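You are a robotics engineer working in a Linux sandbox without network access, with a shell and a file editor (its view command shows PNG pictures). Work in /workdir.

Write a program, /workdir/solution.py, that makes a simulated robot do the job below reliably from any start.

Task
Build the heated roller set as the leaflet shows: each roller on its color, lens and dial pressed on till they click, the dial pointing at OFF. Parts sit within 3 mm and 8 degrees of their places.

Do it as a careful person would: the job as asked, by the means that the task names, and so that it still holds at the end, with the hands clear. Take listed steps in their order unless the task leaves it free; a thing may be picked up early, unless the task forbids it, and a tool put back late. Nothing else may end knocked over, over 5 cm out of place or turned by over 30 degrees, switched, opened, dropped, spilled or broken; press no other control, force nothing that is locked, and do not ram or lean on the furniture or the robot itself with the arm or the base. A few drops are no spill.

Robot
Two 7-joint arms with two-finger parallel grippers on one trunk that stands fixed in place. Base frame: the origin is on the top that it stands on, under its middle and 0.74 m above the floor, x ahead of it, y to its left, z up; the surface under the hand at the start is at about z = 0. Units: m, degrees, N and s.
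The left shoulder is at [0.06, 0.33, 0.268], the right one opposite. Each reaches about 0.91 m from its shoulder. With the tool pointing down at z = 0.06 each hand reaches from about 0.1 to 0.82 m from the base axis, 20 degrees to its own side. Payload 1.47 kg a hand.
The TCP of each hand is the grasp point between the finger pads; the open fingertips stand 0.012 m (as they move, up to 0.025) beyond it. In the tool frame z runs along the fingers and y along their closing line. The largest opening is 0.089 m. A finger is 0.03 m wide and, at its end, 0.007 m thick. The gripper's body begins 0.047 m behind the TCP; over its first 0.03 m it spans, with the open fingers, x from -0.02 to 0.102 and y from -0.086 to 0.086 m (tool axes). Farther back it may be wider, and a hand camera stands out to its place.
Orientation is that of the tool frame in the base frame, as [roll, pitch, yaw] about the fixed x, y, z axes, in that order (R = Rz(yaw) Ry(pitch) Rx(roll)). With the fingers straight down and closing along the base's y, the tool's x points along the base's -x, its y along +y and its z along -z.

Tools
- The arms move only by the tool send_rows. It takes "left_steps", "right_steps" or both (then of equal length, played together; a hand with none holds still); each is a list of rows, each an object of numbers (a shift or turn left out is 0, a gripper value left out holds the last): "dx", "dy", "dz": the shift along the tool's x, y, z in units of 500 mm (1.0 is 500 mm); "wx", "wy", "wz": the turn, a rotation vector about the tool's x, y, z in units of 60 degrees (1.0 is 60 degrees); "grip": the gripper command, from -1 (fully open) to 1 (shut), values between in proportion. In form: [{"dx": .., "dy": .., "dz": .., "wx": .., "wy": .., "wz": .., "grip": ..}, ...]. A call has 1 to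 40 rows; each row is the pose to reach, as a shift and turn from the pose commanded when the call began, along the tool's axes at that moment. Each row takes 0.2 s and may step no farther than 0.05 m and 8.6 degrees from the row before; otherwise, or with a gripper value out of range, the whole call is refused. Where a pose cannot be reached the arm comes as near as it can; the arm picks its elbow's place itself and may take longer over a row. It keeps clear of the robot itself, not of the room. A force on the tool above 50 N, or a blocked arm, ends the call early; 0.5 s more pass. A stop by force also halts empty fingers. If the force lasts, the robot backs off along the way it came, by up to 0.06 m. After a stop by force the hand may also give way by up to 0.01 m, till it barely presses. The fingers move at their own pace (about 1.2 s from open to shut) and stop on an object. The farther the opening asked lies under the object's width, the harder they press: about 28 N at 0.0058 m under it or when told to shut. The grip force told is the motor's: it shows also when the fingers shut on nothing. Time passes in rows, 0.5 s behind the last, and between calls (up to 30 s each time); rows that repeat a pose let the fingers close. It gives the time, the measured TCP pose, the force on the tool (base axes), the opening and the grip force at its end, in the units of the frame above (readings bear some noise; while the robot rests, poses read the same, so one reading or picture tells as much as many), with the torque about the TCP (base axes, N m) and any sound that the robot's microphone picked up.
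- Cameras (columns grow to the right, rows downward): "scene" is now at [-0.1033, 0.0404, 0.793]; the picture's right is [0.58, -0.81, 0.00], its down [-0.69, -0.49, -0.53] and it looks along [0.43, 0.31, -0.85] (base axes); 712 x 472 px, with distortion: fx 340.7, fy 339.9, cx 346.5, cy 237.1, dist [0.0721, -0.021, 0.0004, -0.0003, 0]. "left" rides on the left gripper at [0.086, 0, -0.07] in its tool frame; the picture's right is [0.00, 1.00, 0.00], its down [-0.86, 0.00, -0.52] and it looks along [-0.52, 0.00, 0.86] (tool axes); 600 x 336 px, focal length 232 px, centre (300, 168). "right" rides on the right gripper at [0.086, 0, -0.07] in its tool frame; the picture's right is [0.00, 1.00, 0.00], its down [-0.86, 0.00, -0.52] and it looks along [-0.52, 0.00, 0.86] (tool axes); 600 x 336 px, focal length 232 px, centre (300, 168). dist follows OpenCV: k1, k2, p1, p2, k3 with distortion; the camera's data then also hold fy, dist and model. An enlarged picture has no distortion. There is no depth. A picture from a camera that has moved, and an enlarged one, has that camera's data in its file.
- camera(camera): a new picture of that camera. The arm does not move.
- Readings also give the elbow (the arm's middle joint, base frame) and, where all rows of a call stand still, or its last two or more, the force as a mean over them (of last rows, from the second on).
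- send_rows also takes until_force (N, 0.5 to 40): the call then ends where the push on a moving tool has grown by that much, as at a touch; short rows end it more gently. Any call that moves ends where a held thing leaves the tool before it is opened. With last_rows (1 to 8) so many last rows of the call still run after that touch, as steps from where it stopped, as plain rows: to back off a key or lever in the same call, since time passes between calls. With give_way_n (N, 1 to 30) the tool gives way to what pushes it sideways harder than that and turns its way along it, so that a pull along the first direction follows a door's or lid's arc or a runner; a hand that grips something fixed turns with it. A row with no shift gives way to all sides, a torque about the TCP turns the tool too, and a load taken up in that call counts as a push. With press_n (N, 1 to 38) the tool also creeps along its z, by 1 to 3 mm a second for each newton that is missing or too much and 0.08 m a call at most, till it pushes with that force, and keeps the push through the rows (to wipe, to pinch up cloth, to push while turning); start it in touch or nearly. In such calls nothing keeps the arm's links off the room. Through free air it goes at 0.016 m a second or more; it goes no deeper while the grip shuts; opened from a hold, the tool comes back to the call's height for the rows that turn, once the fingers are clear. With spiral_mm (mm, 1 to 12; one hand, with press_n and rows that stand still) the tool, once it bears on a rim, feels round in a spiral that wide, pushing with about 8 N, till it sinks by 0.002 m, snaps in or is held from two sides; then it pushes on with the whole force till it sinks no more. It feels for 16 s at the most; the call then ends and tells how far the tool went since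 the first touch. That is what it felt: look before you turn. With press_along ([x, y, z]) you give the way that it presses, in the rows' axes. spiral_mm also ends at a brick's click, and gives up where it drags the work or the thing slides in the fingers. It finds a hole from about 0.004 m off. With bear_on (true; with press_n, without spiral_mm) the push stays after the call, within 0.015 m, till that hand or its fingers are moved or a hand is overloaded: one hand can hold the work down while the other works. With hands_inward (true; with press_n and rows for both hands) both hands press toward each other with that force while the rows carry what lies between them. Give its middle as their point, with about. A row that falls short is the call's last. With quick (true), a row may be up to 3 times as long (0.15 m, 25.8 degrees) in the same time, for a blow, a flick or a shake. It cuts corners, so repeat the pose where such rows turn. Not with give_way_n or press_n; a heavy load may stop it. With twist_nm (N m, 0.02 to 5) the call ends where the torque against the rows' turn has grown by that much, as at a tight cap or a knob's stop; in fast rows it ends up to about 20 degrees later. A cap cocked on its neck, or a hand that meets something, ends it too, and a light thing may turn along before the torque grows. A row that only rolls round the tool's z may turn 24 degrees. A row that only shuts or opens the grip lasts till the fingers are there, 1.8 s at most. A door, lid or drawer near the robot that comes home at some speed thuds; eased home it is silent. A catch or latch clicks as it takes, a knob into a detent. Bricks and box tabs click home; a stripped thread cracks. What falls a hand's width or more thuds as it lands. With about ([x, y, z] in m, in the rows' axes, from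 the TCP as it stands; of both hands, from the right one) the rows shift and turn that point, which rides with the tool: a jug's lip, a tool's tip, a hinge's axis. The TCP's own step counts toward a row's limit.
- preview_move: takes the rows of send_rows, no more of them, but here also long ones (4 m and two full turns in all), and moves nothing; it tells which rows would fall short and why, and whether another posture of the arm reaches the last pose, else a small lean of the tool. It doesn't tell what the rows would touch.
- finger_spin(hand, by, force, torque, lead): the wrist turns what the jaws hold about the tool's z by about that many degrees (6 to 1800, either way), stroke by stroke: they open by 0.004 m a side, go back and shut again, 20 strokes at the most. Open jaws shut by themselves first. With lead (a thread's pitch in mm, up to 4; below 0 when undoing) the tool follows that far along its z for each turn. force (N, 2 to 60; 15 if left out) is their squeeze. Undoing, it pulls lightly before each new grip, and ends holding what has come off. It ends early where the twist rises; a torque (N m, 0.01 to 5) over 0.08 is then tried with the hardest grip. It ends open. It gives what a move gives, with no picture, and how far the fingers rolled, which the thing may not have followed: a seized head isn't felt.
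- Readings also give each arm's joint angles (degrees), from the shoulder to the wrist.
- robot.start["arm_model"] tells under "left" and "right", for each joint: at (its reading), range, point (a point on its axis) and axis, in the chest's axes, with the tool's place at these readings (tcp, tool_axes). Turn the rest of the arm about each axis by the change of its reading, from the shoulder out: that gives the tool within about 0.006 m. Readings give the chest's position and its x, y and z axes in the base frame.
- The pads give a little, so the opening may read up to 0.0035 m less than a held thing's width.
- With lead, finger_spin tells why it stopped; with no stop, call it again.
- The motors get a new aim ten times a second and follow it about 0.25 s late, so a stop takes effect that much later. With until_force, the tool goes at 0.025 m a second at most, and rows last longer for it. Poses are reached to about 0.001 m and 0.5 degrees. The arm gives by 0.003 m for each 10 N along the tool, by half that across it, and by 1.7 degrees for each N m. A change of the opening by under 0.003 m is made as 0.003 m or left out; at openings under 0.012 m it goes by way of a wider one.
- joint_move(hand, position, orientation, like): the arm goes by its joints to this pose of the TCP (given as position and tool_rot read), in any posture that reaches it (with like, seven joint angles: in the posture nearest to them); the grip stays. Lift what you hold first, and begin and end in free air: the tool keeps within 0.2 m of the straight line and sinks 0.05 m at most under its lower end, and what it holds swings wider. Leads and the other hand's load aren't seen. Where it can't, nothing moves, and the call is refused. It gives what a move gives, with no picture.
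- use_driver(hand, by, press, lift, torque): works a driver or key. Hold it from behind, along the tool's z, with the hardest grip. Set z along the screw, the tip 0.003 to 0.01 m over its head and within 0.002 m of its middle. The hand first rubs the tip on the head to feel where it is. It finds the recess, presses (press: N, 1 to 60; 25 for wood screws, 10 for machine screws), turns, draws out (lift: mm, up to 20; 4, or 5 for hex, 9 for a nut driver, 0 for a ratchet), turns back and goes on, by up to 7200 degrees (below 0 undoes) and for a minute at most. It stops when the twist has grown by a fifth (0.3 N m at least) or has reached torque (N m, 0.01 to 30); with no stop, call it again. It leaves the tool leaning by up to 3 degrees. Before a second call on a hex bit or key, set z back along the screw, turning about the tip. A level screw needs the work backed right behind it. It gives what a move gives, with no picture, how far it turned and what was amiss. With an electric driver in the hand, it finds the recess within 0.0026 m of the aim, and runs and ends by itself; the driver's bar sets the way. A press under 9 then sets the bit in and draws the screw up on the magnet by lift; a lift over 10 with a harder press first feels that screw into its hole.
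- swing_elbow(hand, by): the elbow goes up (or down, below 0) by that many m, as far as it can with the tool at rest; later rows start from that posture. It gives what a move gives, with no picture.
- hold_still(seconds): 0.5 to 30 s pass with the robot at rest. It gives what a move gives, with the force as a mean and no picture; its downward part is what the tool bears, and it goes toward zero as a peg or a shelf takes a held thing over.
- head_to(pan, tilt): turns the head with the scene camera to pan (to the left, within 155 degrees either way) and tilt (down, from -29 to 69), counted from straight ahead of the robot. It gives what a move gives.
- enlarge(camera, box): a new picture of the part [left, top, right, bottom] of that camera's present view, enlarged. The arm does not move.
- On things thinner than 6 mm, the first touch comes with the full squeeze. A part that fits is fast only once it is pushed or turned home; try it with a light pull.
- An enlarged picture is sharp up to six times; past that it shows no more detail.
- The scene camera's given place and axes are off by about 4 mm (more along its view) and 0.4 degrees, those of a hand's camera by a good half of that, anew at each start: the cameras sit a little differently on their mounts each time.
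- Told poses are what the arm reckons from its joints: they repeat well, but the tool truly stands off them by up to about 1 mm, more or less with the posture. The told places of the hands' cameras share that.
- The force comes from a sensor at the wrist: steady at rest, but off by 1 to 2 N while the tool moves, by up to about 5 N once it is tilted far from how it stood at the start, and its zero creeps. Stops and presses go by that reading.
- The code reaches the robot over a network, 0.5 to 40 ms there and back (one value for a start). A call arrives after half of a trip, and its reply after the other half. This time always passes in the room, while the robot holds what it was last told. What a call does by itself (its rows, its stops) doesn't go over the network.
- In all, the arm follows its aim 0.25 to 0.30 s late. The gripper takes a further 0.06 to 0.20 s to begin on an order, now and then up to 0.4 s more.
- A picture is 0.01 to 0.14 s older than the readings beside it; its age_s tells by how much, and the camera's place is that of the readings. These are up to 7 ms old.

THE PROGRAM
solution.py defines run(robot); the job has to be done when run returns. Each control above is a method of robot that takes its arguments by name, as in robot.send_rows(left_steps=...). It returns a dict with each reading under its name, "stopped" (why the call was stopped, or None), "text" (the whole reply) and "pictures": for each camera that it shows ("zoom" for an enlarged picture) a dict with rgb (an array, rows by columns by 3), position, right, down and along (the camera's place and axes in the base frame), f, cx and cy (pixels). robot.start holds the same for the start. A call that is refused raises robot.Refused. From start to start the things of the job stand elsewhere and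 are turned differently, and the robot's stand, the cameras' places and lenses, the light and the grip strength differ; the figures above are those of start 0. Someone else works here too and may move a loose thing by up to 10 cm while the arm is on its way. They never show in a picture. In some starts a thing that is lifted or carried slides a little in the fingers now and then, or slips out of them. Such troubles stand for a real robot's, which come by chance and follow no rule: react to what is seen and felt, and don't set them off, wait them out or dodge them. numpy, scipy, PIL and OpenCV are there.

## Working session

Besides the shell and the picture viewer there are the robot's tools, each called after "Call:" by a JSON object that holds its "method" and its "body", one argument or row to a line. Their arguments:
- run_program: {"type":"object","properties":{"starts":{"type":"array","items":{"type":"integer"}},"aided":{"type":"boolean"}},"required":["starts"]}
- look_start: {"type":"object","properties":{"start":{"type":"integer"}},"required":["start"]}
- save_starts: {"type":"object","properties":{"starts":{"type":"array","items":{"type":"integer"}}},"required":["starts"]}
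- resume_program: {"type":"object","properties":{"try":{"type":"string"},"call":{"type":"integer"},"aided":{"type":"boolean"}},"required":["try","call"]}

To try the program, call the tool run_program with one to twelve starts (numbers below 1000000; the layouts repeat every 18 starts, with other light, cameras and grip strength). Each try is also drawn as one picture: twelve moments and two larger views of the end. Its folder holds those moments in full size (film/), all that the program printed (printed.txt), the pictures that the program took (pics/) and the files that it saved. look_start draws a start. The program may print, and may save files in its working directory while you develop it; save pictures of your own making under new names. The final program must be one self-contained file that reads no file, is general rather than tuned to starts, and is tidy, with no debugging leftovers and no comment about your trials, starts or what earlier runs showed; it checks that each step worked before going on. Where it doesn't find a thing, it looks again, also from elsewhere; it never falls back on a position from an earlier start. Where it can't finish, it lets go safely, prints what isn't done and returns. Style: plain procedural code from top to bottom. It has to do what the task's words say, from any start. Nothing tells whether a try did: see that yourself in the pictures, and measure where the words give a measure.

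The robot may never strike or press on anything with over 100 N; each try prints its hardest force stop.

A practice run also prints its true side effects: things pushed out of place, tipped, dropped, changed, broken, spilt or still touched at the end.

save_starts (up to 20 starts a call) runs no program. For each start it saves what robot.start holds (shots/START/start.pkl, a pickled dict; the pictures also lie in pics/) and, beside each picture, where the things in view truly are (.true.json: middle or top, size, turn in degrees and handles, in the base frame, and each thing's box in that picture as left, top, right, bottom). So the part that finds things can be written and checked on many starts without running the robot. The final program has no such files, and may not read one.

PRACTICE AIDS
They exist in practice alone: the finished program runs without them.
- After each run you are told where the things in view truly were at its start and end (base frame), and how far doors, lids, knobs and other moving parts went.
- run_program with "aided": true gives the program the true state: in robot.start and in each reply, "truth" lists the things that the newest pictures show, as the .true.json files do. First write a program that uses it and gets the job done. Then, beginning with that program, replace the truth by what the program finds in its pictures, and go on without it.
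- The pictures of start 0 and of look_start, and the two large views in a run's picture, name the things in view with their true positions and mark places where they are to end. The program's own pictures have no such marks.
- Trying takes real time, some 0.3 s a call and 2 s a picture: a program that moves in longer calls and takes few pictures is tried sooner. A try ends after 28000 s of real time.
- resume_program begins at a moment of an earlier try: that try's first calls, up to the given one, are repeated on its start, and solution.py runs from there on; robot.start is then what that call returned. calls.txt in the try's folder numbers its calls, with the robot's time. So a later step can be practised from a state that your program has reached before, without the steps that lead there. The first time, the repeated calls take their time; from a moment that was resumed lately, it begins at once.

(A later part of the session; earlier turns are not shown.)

```bash
cd /workdir && for s in 0 4 5; do echo "== $s"; grep -E "press|lowered 0.00[1-9]|click|SOUND|turned|(held|check|closed) (dial|lens|0.027|0.014)|set down|plan (dial|lens)" runs/030_start$s/log.txt | cut -c1-150; done
```

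```text
== 0
    [433] plan dial right seat 250 [ 45.  11.  16. 123.  15.  52.  63.] [ -2.49  -4.32  29.6  -83.33 144.33  10.97]
    [458] held dial [-0.05 -0.05 -0.52  0.68 -0.67  2.58] 0.7553
    [460] held dial [ 0.15 -0.11  0.02 -0.25 -0.33  0.72] 0.7097
    [466] lowered 0.009 [-0.3, -0.1, 0.9] [0.0, -0.02, 0.0]
    [468] press 9 {'give_way_n': 2} 0.0089 0 [-0.2, -0.8, 9.0]
    [475] press 10 {'spiral_mm': 5} 0.0032 0 [0.1, 0.7, 1.5]
    [478] press 16 {} 0.0028 0 [-4.1, -7.2, 16.1]
    [481] press 24 {} -0.0038 0 [-5.8, -9.5, 23.9]
    [483] press 34 {} -0.0044 0 [-5.0, -8.2, 35.1]
the dial did not click home
    [490] held dial [-0.17 -0.07  2.1  -4.01  3.07 -0.03] 0.2045
    [490] held dial [ 2.58  3.97  7.34 13.04 -9.27  3.16] 0.6154
the dial has turned in the fingers
    [490] held dial [ 0.03 -0.01  0.01  0.12 -0.    0.89] 0.6193
    [497] set down dial [414.87  68.86   4.97  -0.02   0.13 179.97]
    [503] held dial [ 0.11 -0.08  0.   -0.14 -0.37  0.05] 0.6047
    [516] plan dial left seat 210 [-33.  11.  70. 132. -14.  45. -57.] [ -0.     0.    26.27 142.8  109.58   0.  ]
    [531] closed 0.0276 0.028 [0.3, -0.2, -0.1]
    [539] held dial [-0.03  0.07 -0.07 -0.02  0.04 -0.23] 0.8263
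    [542] held dial [-0.   -0.11 -0.02 -0.78 -0.16  0.09] 0.7711
    [550] lowered 0.0014 [0.3, -0.2, -0.6] [0.02, 0.04, 0.02]
    [552] SOUND 'snap' ['heard: snap']
    [552] press 16 {} 0.0 1 [-6.5, 3.3, 16.4]
    [556] check dial [-0.21 -0.27 -0.05  0.06 -0.05  0.01] 0.8326 0.9466
    [559] plan lens left set down 232 [  0. -25.  66. 147.  31.  48.   9.] [-18.2  -11.     9.7   69.28  69.28  69.28]
    [573] held lens [-0.02 -0.03 -0.3  -0.   -0.   -0.  ] 0.7176
    [579] set down lens [ 361.69   12.05   12.04 -100.87   41.97  100.87]
    [591] held lens [ 0.27  0.25 -0.01 -0.    0.   -0.  ] 0.687
    [606] plan lens left hand over 199 [ -31.   34.   83.  128.  -42.   56. -147.] [-17.97   0.    -9.7  127.28  -0.   127.28]
    [621] held lens [-0.22 -0.16  0.35  0.11 -2.54  0.  ] 0.7379
    [625] held lens [ 0.01  0.16  0.1  -0.06 -0.41  0.02] 0.7647
    [635] closed 0.014 0.014 [-1.0, -0.2, 0.7]
    [646] held lens [-0.04 -0.09 -0.16  0.    0.   -0.  ] 0.6
    [646] held lens [-0.04 -0.09 -0.16  0.    0.   -0.  ] 0.6
    [646] held lens [-0.04 -0.09 -0.16  0.    0.   -0.  ] 0.6
    [649] held lens [0.08 0.06 0.11 0.   0.   0.  ] 0.5625
    [649] held lens [0.08 0.06 0.11 0.   0.   0.  ] 0.5625
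    [649] held lens [0.08 0.06 0.11 0.   0.   0.  ] 0.5625
    [655] lowered 0.0028 [-0.8, -0.4, 0.9] [0.01, -0.04, 0.01]
    [657] SOUND 'snap' ['heard: snap']
    [657] press 16 {} 0.0014 1 [-5.3, -6.6, 14.2]
    [661] check lens [-0.19  0.26 -0.05  0.   -0.   -1.03] 0.7042 0.8819
    [704] closed 0.014 0.0136 [0.1, 0.4, 0.1]
    [722] lowered 0.0079 [0.3, 2.3, -3.2] [0.04, 0.12, 0.02]
    [737] lowered 0.0093 [0.3, 0.2, -1.7] [0.04, 0.06, 0.01]
    [740] press 10 {'spiral_mm': 5} -0.0015 0 [-0.1, 0.4, -1.2]
== 4
    [431] plan dial right seat 267 [  69.   10.   17.  125.   -4.   45. -105.] [   0.     -0.     26.27  127.28 -127.28   -0.  ]
    [455] held dial [-0.04  0.08  0.13 -0.18  0.03  0.01] 0.802
    [459] held dial [-0.01  0.03  0.01  0.14  0.01 -0.08] 0.7626
    [466] lowered 0.001 [-0.8, -0.4, 0.6] [0.05, -0.12, -0.01]
    [468] press 16 {} 0.0007 0 [-4.5, -9.0, 16.4]
    [471] press 24 {} -0.0006 0 [-3.6, -9.4, 23.6]
    [473] press 34 {} -0.0007 0 [-5.2, -13.3, 34.4]
the dial did not click home
    [480] held dial [ 0.    0.68  0.7   0.08 -0.13  0.24] 0.7839
    [483] held dial [ 0.01  0.03  0.03  0.1  -0.07 -0.08] 0.736
    [489] lowered 0.0083 [-0.2, -0.4, 0.0] [0.01, -0.07, -0.01]
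    [491] press 9 {'give_way_n': 2} 0.0007 0 [-0.6, -1.6, 4.5]
    [493] press 16 {} 0.0006 0 [-1.9, -6.7, 15.0]
    [495] press 24 {} 0.0004 0 [-3.6, -10.6, 23.7]
    [497] press 34 {} 0.0004 0 [-5.1, -13.3, 33.3]
the dial did not click home
    [504] held dial [ 0.01  0.01  0.    0.13 -0.06  0.16] 0.7761
    [507] held dial [-0.01  0.08  0.05  0.22  0.01 -0.09] 0.7172
    [513] lowered 0.0074 [1.4, 1.5, -0.5] [0.04, -0.15, -0.01]
    [515] press 9 {'give_way_n': 2} 0.0005 0 [-0.7, -2.1, 8.2]
    [517] press 16 {} 0.0005 0 [-2.6, -6.2, 15.4]
    [520] press 24 {} 0.0004 0 [-4.3, -10.7, 24.3]
    [522] press 34 {} 0.0005 0 [-4.4, -10.6, 33.9]
the dial did not click home
    [529] held dial [-0.   -0.09 -0.04 -0.2   0.01  0.09] 0.7861
    [532] held dial [ 0.01  0.05  0.04  0.17 -0.05 -0.05] 0.72
    [537] lowered 0.0065 [1.8, 1.9, -0.7] [0.0, -0.12, -0.01]
    [540] press 9 {'give_way_n': 2} 0.0004 0 [0.8, -0.6, 7.8]
    [542] press 16 {} 0.0003 0 [-1.0, -4.5, 14.9]
    [544] press 24 {} 0.0003 0 [-3.0, -7.7, 23.2]
    [546] press 34 {} 0.0003 0 [-3.8, -10.4, 35.2]
the dial did not click home
    [559] set down dial [416.45  11.22   4.14  -0.07  -0.    90.2 ]
    [564] held dial [ 0.02  0.04 -0.    0.39  0.05  0.14] 0.6933
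    [579] plan dial left seat 215 [  41.   10.    0.  124.   -0.   46. -123.] [ -0.    -0.    26.27 109.58 142.8    0.  ]
    [593] closed 0.0272 0.028 [-0.6, 0.1, -0.3]
    [601] held dial [ 0.06 -0.13  0.21  0.38  0.24  0.9 ] 0.8316
    [604] held dial [ 0.04  0.01  0.02  0.11 -0.08 -0.06] 0.8712
    [611] lowered 0.0012 [-0.3, -0.3, 0.0] [0.07, -0.05, 0.01]
    [613] SOUND 'snap' ['heard: snap']
    [613] press 16 {} 0.0001 1 [-6.2, 3.1, 14.4]
    [618] check dial [ 0.28 -0.33 -0.32  0.07  0.04 -0.39] 0.8477 0.9478
    [621] plan lens left hand over 234 [ 11. -28.  66. 148.  35.  50. 123.] [-17.97  -0.    -9.7    0.    90.     0.  ]
    [636] held lens [-0.41  0.16  0.74 -0.04  2.8   0.  ] 0.6944
    [640] held lens [-0.01  0.02  0.05 -0.    0.24 -0.  ] 0.6944
    [650] closed 0.014 0.014 [0.4, -0.4, -0.1]
    [665] held lens [ 0.12  0.42  0.44 -0.    0.    0.  ] 0.6923
    [668] held lens [ 0.    0.03  0.04 -0.   -0.    0.  ] 0.5833
    [668] held lens [ 0.    0.03  0.04 -0.   -0.    0.  ] 0.5833
    [668] held lens [ 0.    0.03  0.04 -0.   -0.    0.  ] 0.5833
    [674] lowered 0.002 [-0.5, -0.1, 0.7] [-0.01, -0.06, 0.01]
    [677] press 16 {} 0.0013 0 [-3.5, -7.5, 16.9]
    [679] press 24 {} 0.0009 0 [-3.4, -8.3, 24.1]
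    [681] press 34 {} 0.0006 0 [-5.3, -10.8, 34.5]
the lens did not click home
    [688] held lens [-0.    0.39  0.41 -0.    0.    0.  ] 0.597
    [688] held lens [-0.06 -0.11  0.9  -0.    0.    0.  ] 0.6486
    [691] held lens [ 0.09  0.07  0.07  0.   -0.    0.  ] 0.5
    [691] held lens [ 0.09  0.07  0.07  0.   -0.    0.  ] 0.5
    [691] held lens [-0.01  3.76  3.9   0.    0.   -0.  ] 0.1833
    [698] lowered 0.0014 [-1.2, -0.2, 1.1] [0.05, -0.08, 0.0]
    [700] press 16 {} 0.0011 0 [-4.8, -7.8, 16.3]
    [703] press 24 {} 0.001 0 [-4.7, -9.3, 25.0]
    [705] press 34 {} 0.0011 0 [-3.9, -9.0, 33.8]
the lens did not click home
    [712] held lens [-0.08 -0.04 -0.04 -0.    0.    0.  ] 0.5882
    [712] held lens [-0.08 -0.04 -0.04 -0.    0.    0.  ] 0.5882
    [712] held lens [-0.08 -0.04 -0.04 -0.    0.    0.  ] 0.5882
    [715] held lens [ 0.03  0.07  0.07  0.   -0.    0.  ] 0.5833
    [715] held lens [ 0.03  0.07  0.07  0.   -0.    0.  ] 0.5833
    [715] held lens [ 0.03  0.07  0.07  0.   -0.    0.  ] 0.5833
    [722] lowered 0.0014 [-1.6, 2.4, 0.1] [0.04, -0.03, -0.01]
    [724] press 16 {} 0.0011 0 [-5.1, -6.1, 16.1]
    [726] press 24 {} 0.0009 0 [-6.3, -8.6, 24.3]
    [729] press 34 {} 0.0012 0 [-5.5, -8.2, 33.3]
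    [737] check lens [-0.32  0.19  0.01  0.02 -0.    0.31] 0.5735 0.706
    [787] closed 0.014 0.0136 [-0.4, -0.5, -0.2]
    [792] set down cover [324.71 520.91   3.71  -0.06  -0.02  45.2 ]
    [824] closed 0.0144 0.0136 [-1.2, 0.8, 0.9]
    [847] set down cover [424.7  521.26   3.79  -0.07   0.04 150.2 ]
== 5
    [423] plan dial left seat 369 [ 80.   8. -29. 137.  33.  76.  21.] [   5.5    -3.17   30.62 -151.23   40.52   62.64]
    [438] closed 0.0276 0.028 [0.1, 0.7, 0.1]
    [445] held dial [ 0.09  0.14  0.04  0.67 -0.4  -0.33] 0.8128
    [447] held dial [-0.09 -0.24 -0.13 -0.76  0.3   0.06] 0.7766
    [453] lowered 0.008 [0.6, 0.1, -0.8] [0.06, 0.03, 0.05]
    [455] press 9 {'give_way_n': 2} 0.0012 0 [-0.6, 0.9, 10.0]
    [457] SOUND 'snap' ['heard: snap']
    [457] press 16 {} 0.0001 1 [-4.8, 1.4, 17.6]
    [462] check dial [-0.36  0.24 -0.07  0.02 -0.02 -2.78] 0.7597 0.7795
    [466] plan lens left hand over 158 [ 15. -33.  62. 152.  38.  51.  57.] [-17.97  -0.    -9.7    0.    90.     0.  ]
    [482] held lens [-0.4   0.15  0.41 -0.05  0.11  0.01] 0.5946
    [482] held lens [-10.42   0.2   -0.21  -0.05  -4.9    0.01] 0.3913
    [482] held lens [-15.13   0.13   6.84  -0.08 -45.61  -0.05] 0.5172
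    [486] held lens [-0.02 -0.05  0.24  0.03  2.09  0.  ] 0.6757
    [508] held lens [ 0.14  0.4   0.41 -0.    0.    0.  ] 0.5246
    [508] held lens [-0.01 -0.16  0.84 -0.   -0.    0.  ] 0.597
    [508] held lens [ 0.11  0.39  0.4  -0.    0.    0.  ] 0.541
    [511] held lens [ 0.12 -0.13 -0.14  0.   -0.    0.  ] 0.459
    [511] held lens [ 0.12 -0.13 -0.14  0.   -0.    0.  ] 0.459
    [511] held lens [ 0.12 -0.13 -0.14  0.   -0.    0.  ] 0.459
    [520] lowered 0.001 [-0.3, 0.5, 0.2] [-0.1, -0.05, 0.0]
    [522] press 16 {} 0.0006 0 [-3.8, -6.5, 15.9]
    [524] press 24 {} -0.0003 0 [-4.0, -7.4, 24.3]
    [526] press 34 {} -0.0002 0 [-4.4, -9.7, 33.7]
the lens did not click home
    [533] held lens [ 0.06  0.12  0.12 -0.    0.    0.  ] 0.4407
    [533] held lens [ 0.06  0.12  0.12 -0.    0.    0.  ] 0.4407
    [533] held lens [ 0.06  0.12  0.12 -0.    0.    0.  ] 0.4407
    [537] held lens [-0.03 -0.08 -0.09  0.    0.    0.  ] 0.459
    [537] held lens [-0.03 -0.08 -0.09  0.    0.    0.  ] 0.459
    [537] held lens [-0.03 -0.08 -0.09  0.    0.    0.  ] 0.459
    [543] lowered 0.0012 [-0.2, 0.5, 0.1] [-0.1, -0.04, -0.01]
    [545] press 16 {} 0.0008 0 [-2.5, -6.2, 16.4]
    [547] press 24 {} 0.0002 0 [-4.0, -9.9, 24.5]
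    [549] press 34 {} 0.0002 0 [-4.7, -10.7, 33.9]
the lens did not click home
    [557] held lens [ 0.07 -0.18 -0.18 -0.    0.    0.  ] 0.4667
    [557] held lens [ 0.07 -0.18 -0.18 -0.    0.    0.  ] 0.4667
    [557] held lens [ 0.07 -0.18 -0.18 -0.    0.    0.  ] 0.4667
    [560] held lens [-0.01  0.14  0.15 -0.   -0.    0.  ] 0.4426
    [560] held lens [-0.01  0.14  0.15 -0.   -0.    0.  ] 0.4426
    [560] held lens [-0.01  0.14  0.15 -0.   -0.    0.  ] 0.4426
    [567] lowered 0.0019 [-1.0, 2.1, 0.1] [-0.07, -0.03, -0.01]
    [569] SOUND 'snap' ['heard: snap']
    [569] press 16 {} 0.0005 1 [-4.9, -7.0, 16.7]
    [573] check lens [ 0.03  0.17 -0.03 -0.01  0.01 -0.18] 0.6818 0.8463
    [643] lowered 0.0074 [-0.4, -0.3, -1.2] [-0.13, 0.07, -0.02]
    [659] lowered 0.0075 [-0.2, -0.1, -1.5] [-0.1, 0.06, -0.02]
    [662] press 10 {'spiral_mm': 5} -0.0035 0 [0.1, 0.1, -2.0]
```

```bash
cd /workdir && wc -l src/*.py dev/*.py && ls runs | tail -20 && cat src/00_head.py src/10_geom.py src/15_models.py
```

```text
    30 src/00_head.py
   121 src/10_geom.py
   158 src/15_models.py
   127 src/20_robot.py
   224 src/30_move.py
   187 src/40_see.py
   130 src/45_find.py
   215 src/50_look.py
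   163 src/60_plan.py
   368 src/70_handle.py
    55 src/90_run.py
    70 dev/base0.py
     7 dev/caps.py
    45 dev/debug.py
    25 dev/e_common.py
    23 dev/e_geo.py
    36 dev/e_jl.py
    41 dev/e_jm.py
    35 dev/e_prev.py
     9 dev/e_survey.py
     8 dev/ed.py
    71 dev/fc.py
    12 dev/k0.py
    46 dev/lib.py
    21 dev/mkres.py
    11 dev/mont.py
    72 dev/pfit.py
    29 dev/rep.py
     8 dev/show.py
    14 dev/t1.py
    17 dev/t10.py
    15 dev/t11.py
     5 dev/t12.py
     6 dev/t13.py
    13 dev/t14.py
    13 dev/t15.py
     6 dev/t16.py
    13 dev/t17.py
     7 dev/t18.py
    14 dev/t19.py
    14 dev/t2.py
    15 dev/t20.py
    14 dev/t21.py
     8 dev/t22.py
    23 dev/t23.py
    16 dev/t24.py
    27 dev/t25.py
    25 dev/t26.py
    17 dev/t27.py
    20 dev/t28.py
    14 dev/t29.py
    11 dev/t3.py
    29 dev/t30.py
    13 dev/t31.py
     6 dev/t32.py
    13 dev/t33.py
     9 dev/t34.py
    13 dev/t35.py
    15 dev/t36.py
    19 dev/t37.py
    10 dev/t38.py
     7 dev/t39.py
    12 dev/t4.py
    20 dev/t40.py
    15 dev/t41.py
    25 dev/t5.py
     9 dev/t6.py
    11 dev/t7.py
    42 dev/u.py
    21 dev/x_dial.py
  2963 total
022_start2
023_start2
024_start2
025_start2
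025_start3
026_start2
027_start3
028_start3
029_start0
029_start1
029_start12
029_start2
030_start0
030_start10
030_start4
030_start5
030_start6
030_start7
030_start8
030_start9
"""Builds the heated roller set: deck, rollers, dial, lens, pin tub and cover, in the leaflet's order."""

from itertools import pairwise

import cv2
import numpy as np
from numpy.linalg import inv, norm
from scipy.sparse.csgraph import dijkstra
from scipy.spatial.transform import Rotation

HANDS = ("left", "right")
OTHER = {"left": "right", "right": "left"}

now = {}      # the robot, its newest readings and where its hand cameras sit
room = {}     # fixed obstacles by name, each a list of solids
parts = []    # what is known of each piece of the set


class Trouble(Exception):
    """A step did not work out; the message says what was seen or felt."""


class Refusal(Trouble):
    """The robot refused a call, and nothing moved."""


class GiveUp(Exception):
    """The job cannot be finished."""


# ---------------------------------------------------------------------------
# Poses (4 x 4 matrices; metres and degrees) and solids
# ---------------------------------------------------------------------------

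def pose(p=(0, 0, 0), R=np.eye(3)):
    T = np.zeros(np.broadcast_shapes(np.shape(p)[:-1], np.shape(R)[:-2]) + (4, 4))
    T[..., :3, :3], T[..., :3, 3], T[..., 3, 3] = R, p, 1
    return T


def shift(x=0.0, y=0.0, z=0.0):
    return pose(np.stack(np.broadcast_arrays(x, y, z), -1))


def turn(axis, degrees):
    a = np.radians(degrees)
    T = pose(np.zeros(np.shape(a) + (3,)))
    i, j = {"x": (1, 2), "y": (2, 0), "z": (0, 1)}[axis]
    T[..., i, i] = T[..., j, j] = np.cos(a)
    T[..., j, i], T[..., i, j] = np.sin(a), -np.sin(a)
    return T


def flat_pose(x, y, z, yaw=0.0):
    return shift(x, y, z) @ turn("z", yaw)


def apply(T, points):
    """The points (n x 3) moved by one pose, or by each of several."""
    return np.asarray(points, float) @ np.swapaxes(T[..., :3, :3], -1, -2) + T[..., None, :3, 3]


def unit(v):
    return v / np.maximum(norm(v, axis=-1, keepdims=True), 1e-12)


def axis_pose(p, z):
    """A pose at p whose z axis points along z."""
    z = unit(np.asarray(z, float))
    x = unit(np.cross((0, 1, 0) if abs(z[2]) > 0.7 else (0, 0, 1), z))
    return pose(p, np.column_stack([x, np.cross(z, x), z]))


def yaw_of(T):
    return np.degrees(np.arctan2(T[..., 1, 0], T[..., 0, 0]))


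def lean_of(T):
    return np.degrees(np.arccos(np.clip(T[..., 2, 2], -1, 1)))


def wrap(angle, period=360):
    return (angle + period / 2) % period - period / 2


def gap(A, B):
    """Distance and angle between two poses."""
    cosine = (np.sum(A[..., :3, :3] * B[..., :3, :3], (-1, -2)) - 1) / 2
    return norm(A[..., :3, 3] - B[..., :3, 3], axis=-1), np.degrees(np.arccos(np.clip(cosine, -1, 1)))


# A solid is (pose, half sizes, radius of its upright edges, thickness of a rounded skin).

def block(x, y, z, corner=0.0, skin=0.0):
    return pose(np.mean([x, y, z], 1)), np.ptp([x, y, z], axis=1) / 2, corner, skin


def drum(radius, z, x=0.0, y=0.0):
    return block((x - radius, x + radius), (y - radius, y + radius), z, radius)


def rod(a, b, radius):
    a, b = np.array(a, float), np.array(b, float)
    return axis_pose((a + b) / 2, b - a), np.array([0, 0, norm(b - a) / 2]), 0.0, radius


def moved(T, solids):
    return [(T @ place, half, corner, skin) for place, half, corner, skin in solids]


def packed(solids):
    places, halves, corners, skins = map(np.array, zip(*solids))
    return inv(places), halves, corners, skins


def distances(points, pack, which=slice(None)):
    """Signed distance of the points to each of the packed solids (solids x points)."""
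    inverse, half, corner, skin = (field[which] for field in pack)
    d = np.abs(apply(inverse, points)) - half[:, None]
    x, y, z = d[..., 0] + corner[:, None], d[..., 1] + corner[:, None], d[..., 2]
    flat = np.sqrt(np.maximum(x, 0) ** 2 + np.maximum(y, 0) ** 2) + np.minimum(np.maximum(x, y), 0) - corner[:, None]
    outside = np.sqrt(np.maximum(flat, 0) ** 2 + np.maximum(z, 0) ** 2)
    return outside + np.minimum(np.maximum(flat, z), 0) - skin[:, None]


def probes(solids):
    """Balls (x, y, z, radius) that fill the solids."""
    balls = []
    for place, half, corner, skin in solids:
        spacing = max(0.008, skin, half.max() / 2 * (skin == 0))
        axes = [np.linspace(-h, h, int(np.ceil(2 * h / spacing - 1e-6)) + 1) for h in half]
        p = np.stack(np.meshgrid(*axes), -1).reshape(-1, 3)
        core = np.clip(p[:, :2], corner - half[:2], half[:2] - corner)
        p[:, :2] = core + unit(p[:, :2] - core) * np.minimum(norm(p[:, :2] - core, axis=1, keepdims=True), corner)
        balls.append(np.column_stack([apply(place, p), np.full(len(p), skin)]))
    return np.vstack(balls)


def clearance(frames, balls, pack, enough=0.04):
    """For each frame, how far the balls that ride on it stay from the packed solids (at most `enough`)."""
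    middle = (balls[:, :3].min(0) + balls[:, :3].max(0)) / 2
    reach = np.max(norm(balls[:, :3] - middle, axis=1) + balls[:, 3])
    which, frame = np.nonzero(distances(apply(frames, [middle])[:, 0], pack) < reach + enough)
    least = np.full(len(frames), enough)
    for k in range(0, len(frame), 2000):
        some = slice(k, k + 2000)
        near = distances(apply(frames[frame[some]], balls[:, :3]), pack, which[some]) - balls[:, 3]
        np.minimum.at(least, frame[some], near.min(1))
    return least


# ---------------------------------------------------------------------------
# What the things look like (sizes in this section are in millimetres)
# ---------------------------------------------------------------------------
# A model has convex `pieces`, whose outlines are its edges in a picture, `solids` to keep clear of,
# `marks` (colour, points, their normals), the ways it `rests` on a level top, and the `period` of its symmetry.

# Ranges of hue, saturation and brightness, with the table's white as 1.
COLOURS = {
    "purple": [((250, 282), (0.27, 1), (0.1, 9))], "orange": [((13, 38), (0.38, 1), (0.12, 9))],
    "green": [((110, 150), (0.25, 1), (0.1, 9))], "pink": [((325, 348), (0.3, 1), (0.2, 9))],
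    "red": [((349, 372), (0.42, 1), (0.2, 9)), ((349, 372), (0.55, 1), (0.08, 9))],
    "blue": [((203, 229), (0.16, 0.38), (0.22, 0.8))], "lilac": [((231, 320), (0.08, 0.26), (0.36, 1.1))],
    "dark": [((0, 360), (0, 0.16), (0, 0.55)), ((0, 360), (0, 0.3), (0, 0.2))], "pale": [((0, 360), (0, 0.2), (0.66, 9))],
}
ROLLERS = {"large": (17.5, "purple"), "medium": (14.5, "orange"), "small": (11.5, "green")}
POSTS = [(side * 40 * k, side * 28, kind) for side in (1, -1)
         for k, kind in zip(range(-2, 3), ("large", "large", "medium", "small", "small"))]
SMALL = ("dial", "lens")
UP = np.array([0, 0, 1.0])


def mm(values):
    return np.array(values, float) / 1000


def hull(profile, x=0, y=0, stretch=(0, 0)):
    """The corners of a body turned from (radius, height) pairs, drawn out to a rounded box by `stretch`."""
    a = np.radians(np.add.outer((0, 90, 180, 270), np.linspace(0, 90, 11)))
    circle = np.stack([np.cos(a), np.sin(a)], -1)
    centres = np.sign(circle[:, 5:6]) * stretch + (x, y)
    return mm(np.vstack([np.column_stack([(centres + r * circle).reshape(-1, 2), np.full(a.size, z)]) for r, z in profile]))


def box(half_x, half_y, z, corner=0, y=0):
    return block(mm((-half_x, half_x)), mm((y - half_y, y + half_y)), mm(z), corner / 1000)


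def can(radius, z, x=0, y=0):
    return drum(radius / 1000, mm(z), x / 1000, y / 1000)


def spots(xs, ys, z):
    return mm([(x, y, z) for x in xs for y in ys])


def ring(radius, heights, count=8, x=0, y=0):
    a = np.arange(count) * 2 * np.pi / count
    return np.vstack([mm(np.column_stack([x + radius * np.cos(a), y + radius * np.sin(a), z + 0 * a])) for z in heights])


def side_mark(colour, radius, heights):
    points = ring(radius, heights, 12)
    return colour, points, unit(points * (1, 1, 0))


def model_of(pieces, solids, marks, period, rests=(np.eye(4),), yaws=None):
    corners = np.vstack(pieces)
    return {"pieces": pieces, "solids": solids, "marks": marks, "period": period, "rests": rests, "yaws": yaws,
            "middle": UP * corners[:, 2].max() / 2, "size": norm(np.ptp(corners, axis=0)) / 2}


def lying(radius, height):
    return shift(z=radius / 1000) @ turn("y", 90) @ shift(z=-height / 2000)


def flipped(height):
    return shift(z=height / 1000) @ turn("x", 180)


def roller_model(r, colour):
    pieces = [hull([(3.55, 62.1)]), hull([(r - 1, 62)]), hull([(r, 57.9), (r, 61), (r - 1, 62)]),
              hull([(r - 0.9, 5.2), (r - 0.9, 57)]), hull([(r - 0.5, 0), (r, 0.5), (r, 4.2)])]
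    marks = [side_mark(colour, r - 1.5, (5, 22, 39, 56)), (colour, ring(r - 3, [62]), UP), ("pale", ring(1, [62], 4), UP)]
    return model_of(pieces, [can(r - 0.9, (0, 62)), can(r, (0, 4.2)), can(r, (57.9, 62))], marks, 0, (np.eye(4), lying(r, 62)))


def heater_model():
    posts = [(x, y + 25) for x, y, _ in POSTS]
    pieces = [hull([(12, 42)], stretch=(106, 74)), hull([(0, 42), (0, 48)], y=25, stretch=(106, 52)),
              hull([(17, 42)], -75, -59), hull([(4.4, 42)], 0, -59), hull([(3, 42), (3, 51.4), (2, 52.4)], 70, -59)]
    pieces += [hull([(6, 48), (6, 94.4), (3.5, 100)], x, y) for x, y in posts] + [hull([(3.5, 100)], x, y) for x, y in posts]
    solids = [box(118, 86, (0, 42), 12), box(106, 52, (42, 48), y=25), can(3, (42, 52), 70, -59)]
    marks = [("pale", np.vstack([spots((-106, 106), (-74, -37, 0, 37, 74), 42), spots((-53, 0, 53), (-74, 74), 42)]), UP),
             ("blue", np.vstack([spots((-135, 135), (-50, 0, 50), 20), spots((-80, -30, 30, 80), (-103, 103), 20)]), UP)]
    return model_of(pieces, solids + [can(6, (44, 100), x, y) for x, y in posts], marks, 360)


def deck_model():
    pieces = [hull([(4, 0), (4, 4)], stretch=(101.7, 48)), hull([(1, 4), (1, 25), (0, 26)], stretch=(28.8, 1.9))]
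    pieces += [hull([(r, 4.2)], x, y) for x, y, kind in POSTS for r in (7.9, ROLLERS[kind][0] + 1.55)]
    marks = [(colour, np.vstack([ring(r / 2 + 4.7, [4], 4, x, y) for x, y, size in POSTS if size == kind]), UP)
             for kind, (r, colour) in ROLLERS.items()]
    marks.insert(0, ("dark", spots((-95, -60, 0, 60, 95), (0,), 4), UP))
    return model_of(pieces, [box(106, 52, (0, 4), 4), box(30, 3, (4, 26))], marks, 180)


def cover_model():
    pieces = [hull([(2.2, 81.5), (2.2, 97.2), (1.55, 98.75), (0, 99.4)], stretch=(32.5, 4.45)),
              hull([(2.4, 0), (2.4, 79.1), (1.7, 80.8), (0, 81.5)], stretch=(107.7, 53.6))]
    marks = [("dark", spots((-29, -15, 0, 15, 29), (0,), 92), UP),
             ("lilac", np.vstack([spots((-98, -60, 60, 98), (-42, 0, 42), 81), spots((0,), (-42, 42), 81)]), UP)]
    return model_of(pieces, [box(110, 56, (0, 81.5)), box(35, 6.8, (81, 99.4))], marks, 180)


def dial_model():
    pieces = [hull([(12.9, 17)]), hull([(14, 0), (14, 15.9), (12.9, 17)]), hull([(0, 17.3)], y=7.3, stretch=(1.3, 5.3))]
    marks = [side_mark("dark", 12.5, (8,)), ("dark", ring(9, [17])[np.r_[:1, 4:8]], UP),
             ("pale", spots((0,), (4.5, 7, 9.5), 17), UP), ("not dark", ring(23, [8]), UP)]
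    return model_of(pieces, [can(14, (0, 17))], marks, 360)


def lens_model():
    pieces = [hull([(7, 7), (7, 16.4), (4.7, 18.9), (0, 19.4)]), hull([(3, 0), (4, 0.9), (4, 7)])]
    marks = [side_mark("red", 5.5, (9, 12, 15)), ("red", ring(2, (2, 4, 6), 4), np.zeros(3)),
             ("not red", np.vstack([ring(8.5, [2]), ring(3, [-5, 25], 4)]), np.zeros(3))]
    return model_of(pieces, [can(7, (7, 19.4)), can(4, (0, 7))], marks, 0, (lying(7, 19.4), np.eye(4), shift(z=0.002)))


def tub_model():
    pieces = [hull([(16.55, 28.3), (16.55, 34.4), (16.1, 34.8)]), hull([(14.7, 0), (15.9, 1.2), (15.9, 28.3)])]
    marks = [("pink", ring(13.5, [35]), UP), side_mark("pink", 16, (31.5,)), side_mark("not pink", 16, (4, 20))]
    return model_of(pieces, [can(15.9, (0, 35)), can(16.5, (28.3, 35))], marks, 0, (np.eye(4), lying(16.2, 35), flipped(35)))


def leaflet_model():
    board = turn("x", 60)
    lines = [((-201, s), (201, s)) for s in (10, 101, 187, 276)] + [((u, 0), (u, 305)) for u in (-210, 210)]
    lines += [((0, 10), (0, 276)), ((-100, 101), (-100, 276)), ((100, 101), (100, 276))]
    pieces = [apply(board, mm([a + (0,), b + (0,)])) for a, b in lines]
    marks = [("pale", spots((-190, -165, -30, 30, 170, 190), (25, 50, 75), 0)),
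             ("not pale", np.vstack([spots((65, 100, 135), (50, 72), 0), spots((-120, -100, -80), (52, 70), 0)]))]
    marks = [(colour, apply(board, points), board[:3, 2]) for colour, points in marks]
    solids = moved(board, [box(210, 152.5, (-40, 0), y=152.5)]) + [box(210, 70, (0, 140), y=150)]
    return model_of(pieces, solids, marks, 360, yaws=np.arange(-114, -65, 3))


def mat_model():
    marks = [(colour, points, UP) for colour, x, y in (("blue", 334, 136), ("not blue", 352, 153))
             for points in (spots(range(-320, 321, 40), (-y, y), 0), *(spots((end,), range(-120, 121, 20), 0) for end in (x, -x)))]
    return model_of([hull([(0, 0)], stretch=(343.5, 144.5))], [], marks, 180, yaws=np.arange(-96, -83, 2))


def peg_model():
    marks = [("pale", ring(1.5, [9], 4), UP), ("blue", ring(13, [4]), UP)]
    return model_of([hull([(5.3, 0), (5.3, 8), (3.8, 10)]), hull([(3.8, 10)])], [can(5.5, (0, 10))], marks, 0)


def holder_model():
    marks = [("pale", spots((-9, 9), (-9, 0, 9), 9), UP), ("not pale", ring(1.5, [8], 4), UP), ("blue", ring(24, [4]), UP)]
    pieces = [hull([(3, 9)], stretch=(10, 10)), hull([(4.6, 9)])]
    return model_of(pieces, [box(13, 13, (0, 9), 3)], marks, 90)


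MODELS = {kind: roller_model(r, colour) for kind, (r, colour) in ROLLERS.items()}
MODELS.update(heater=heater_model(), deck=deck_model(), cover=cover_model(), dial=dial_model(), lens=lens_model(),
              tub=tub_model(), leaflet=leaflet_model(), mat=mat_model(), peg=peg_model(), holder=holder_model())
```

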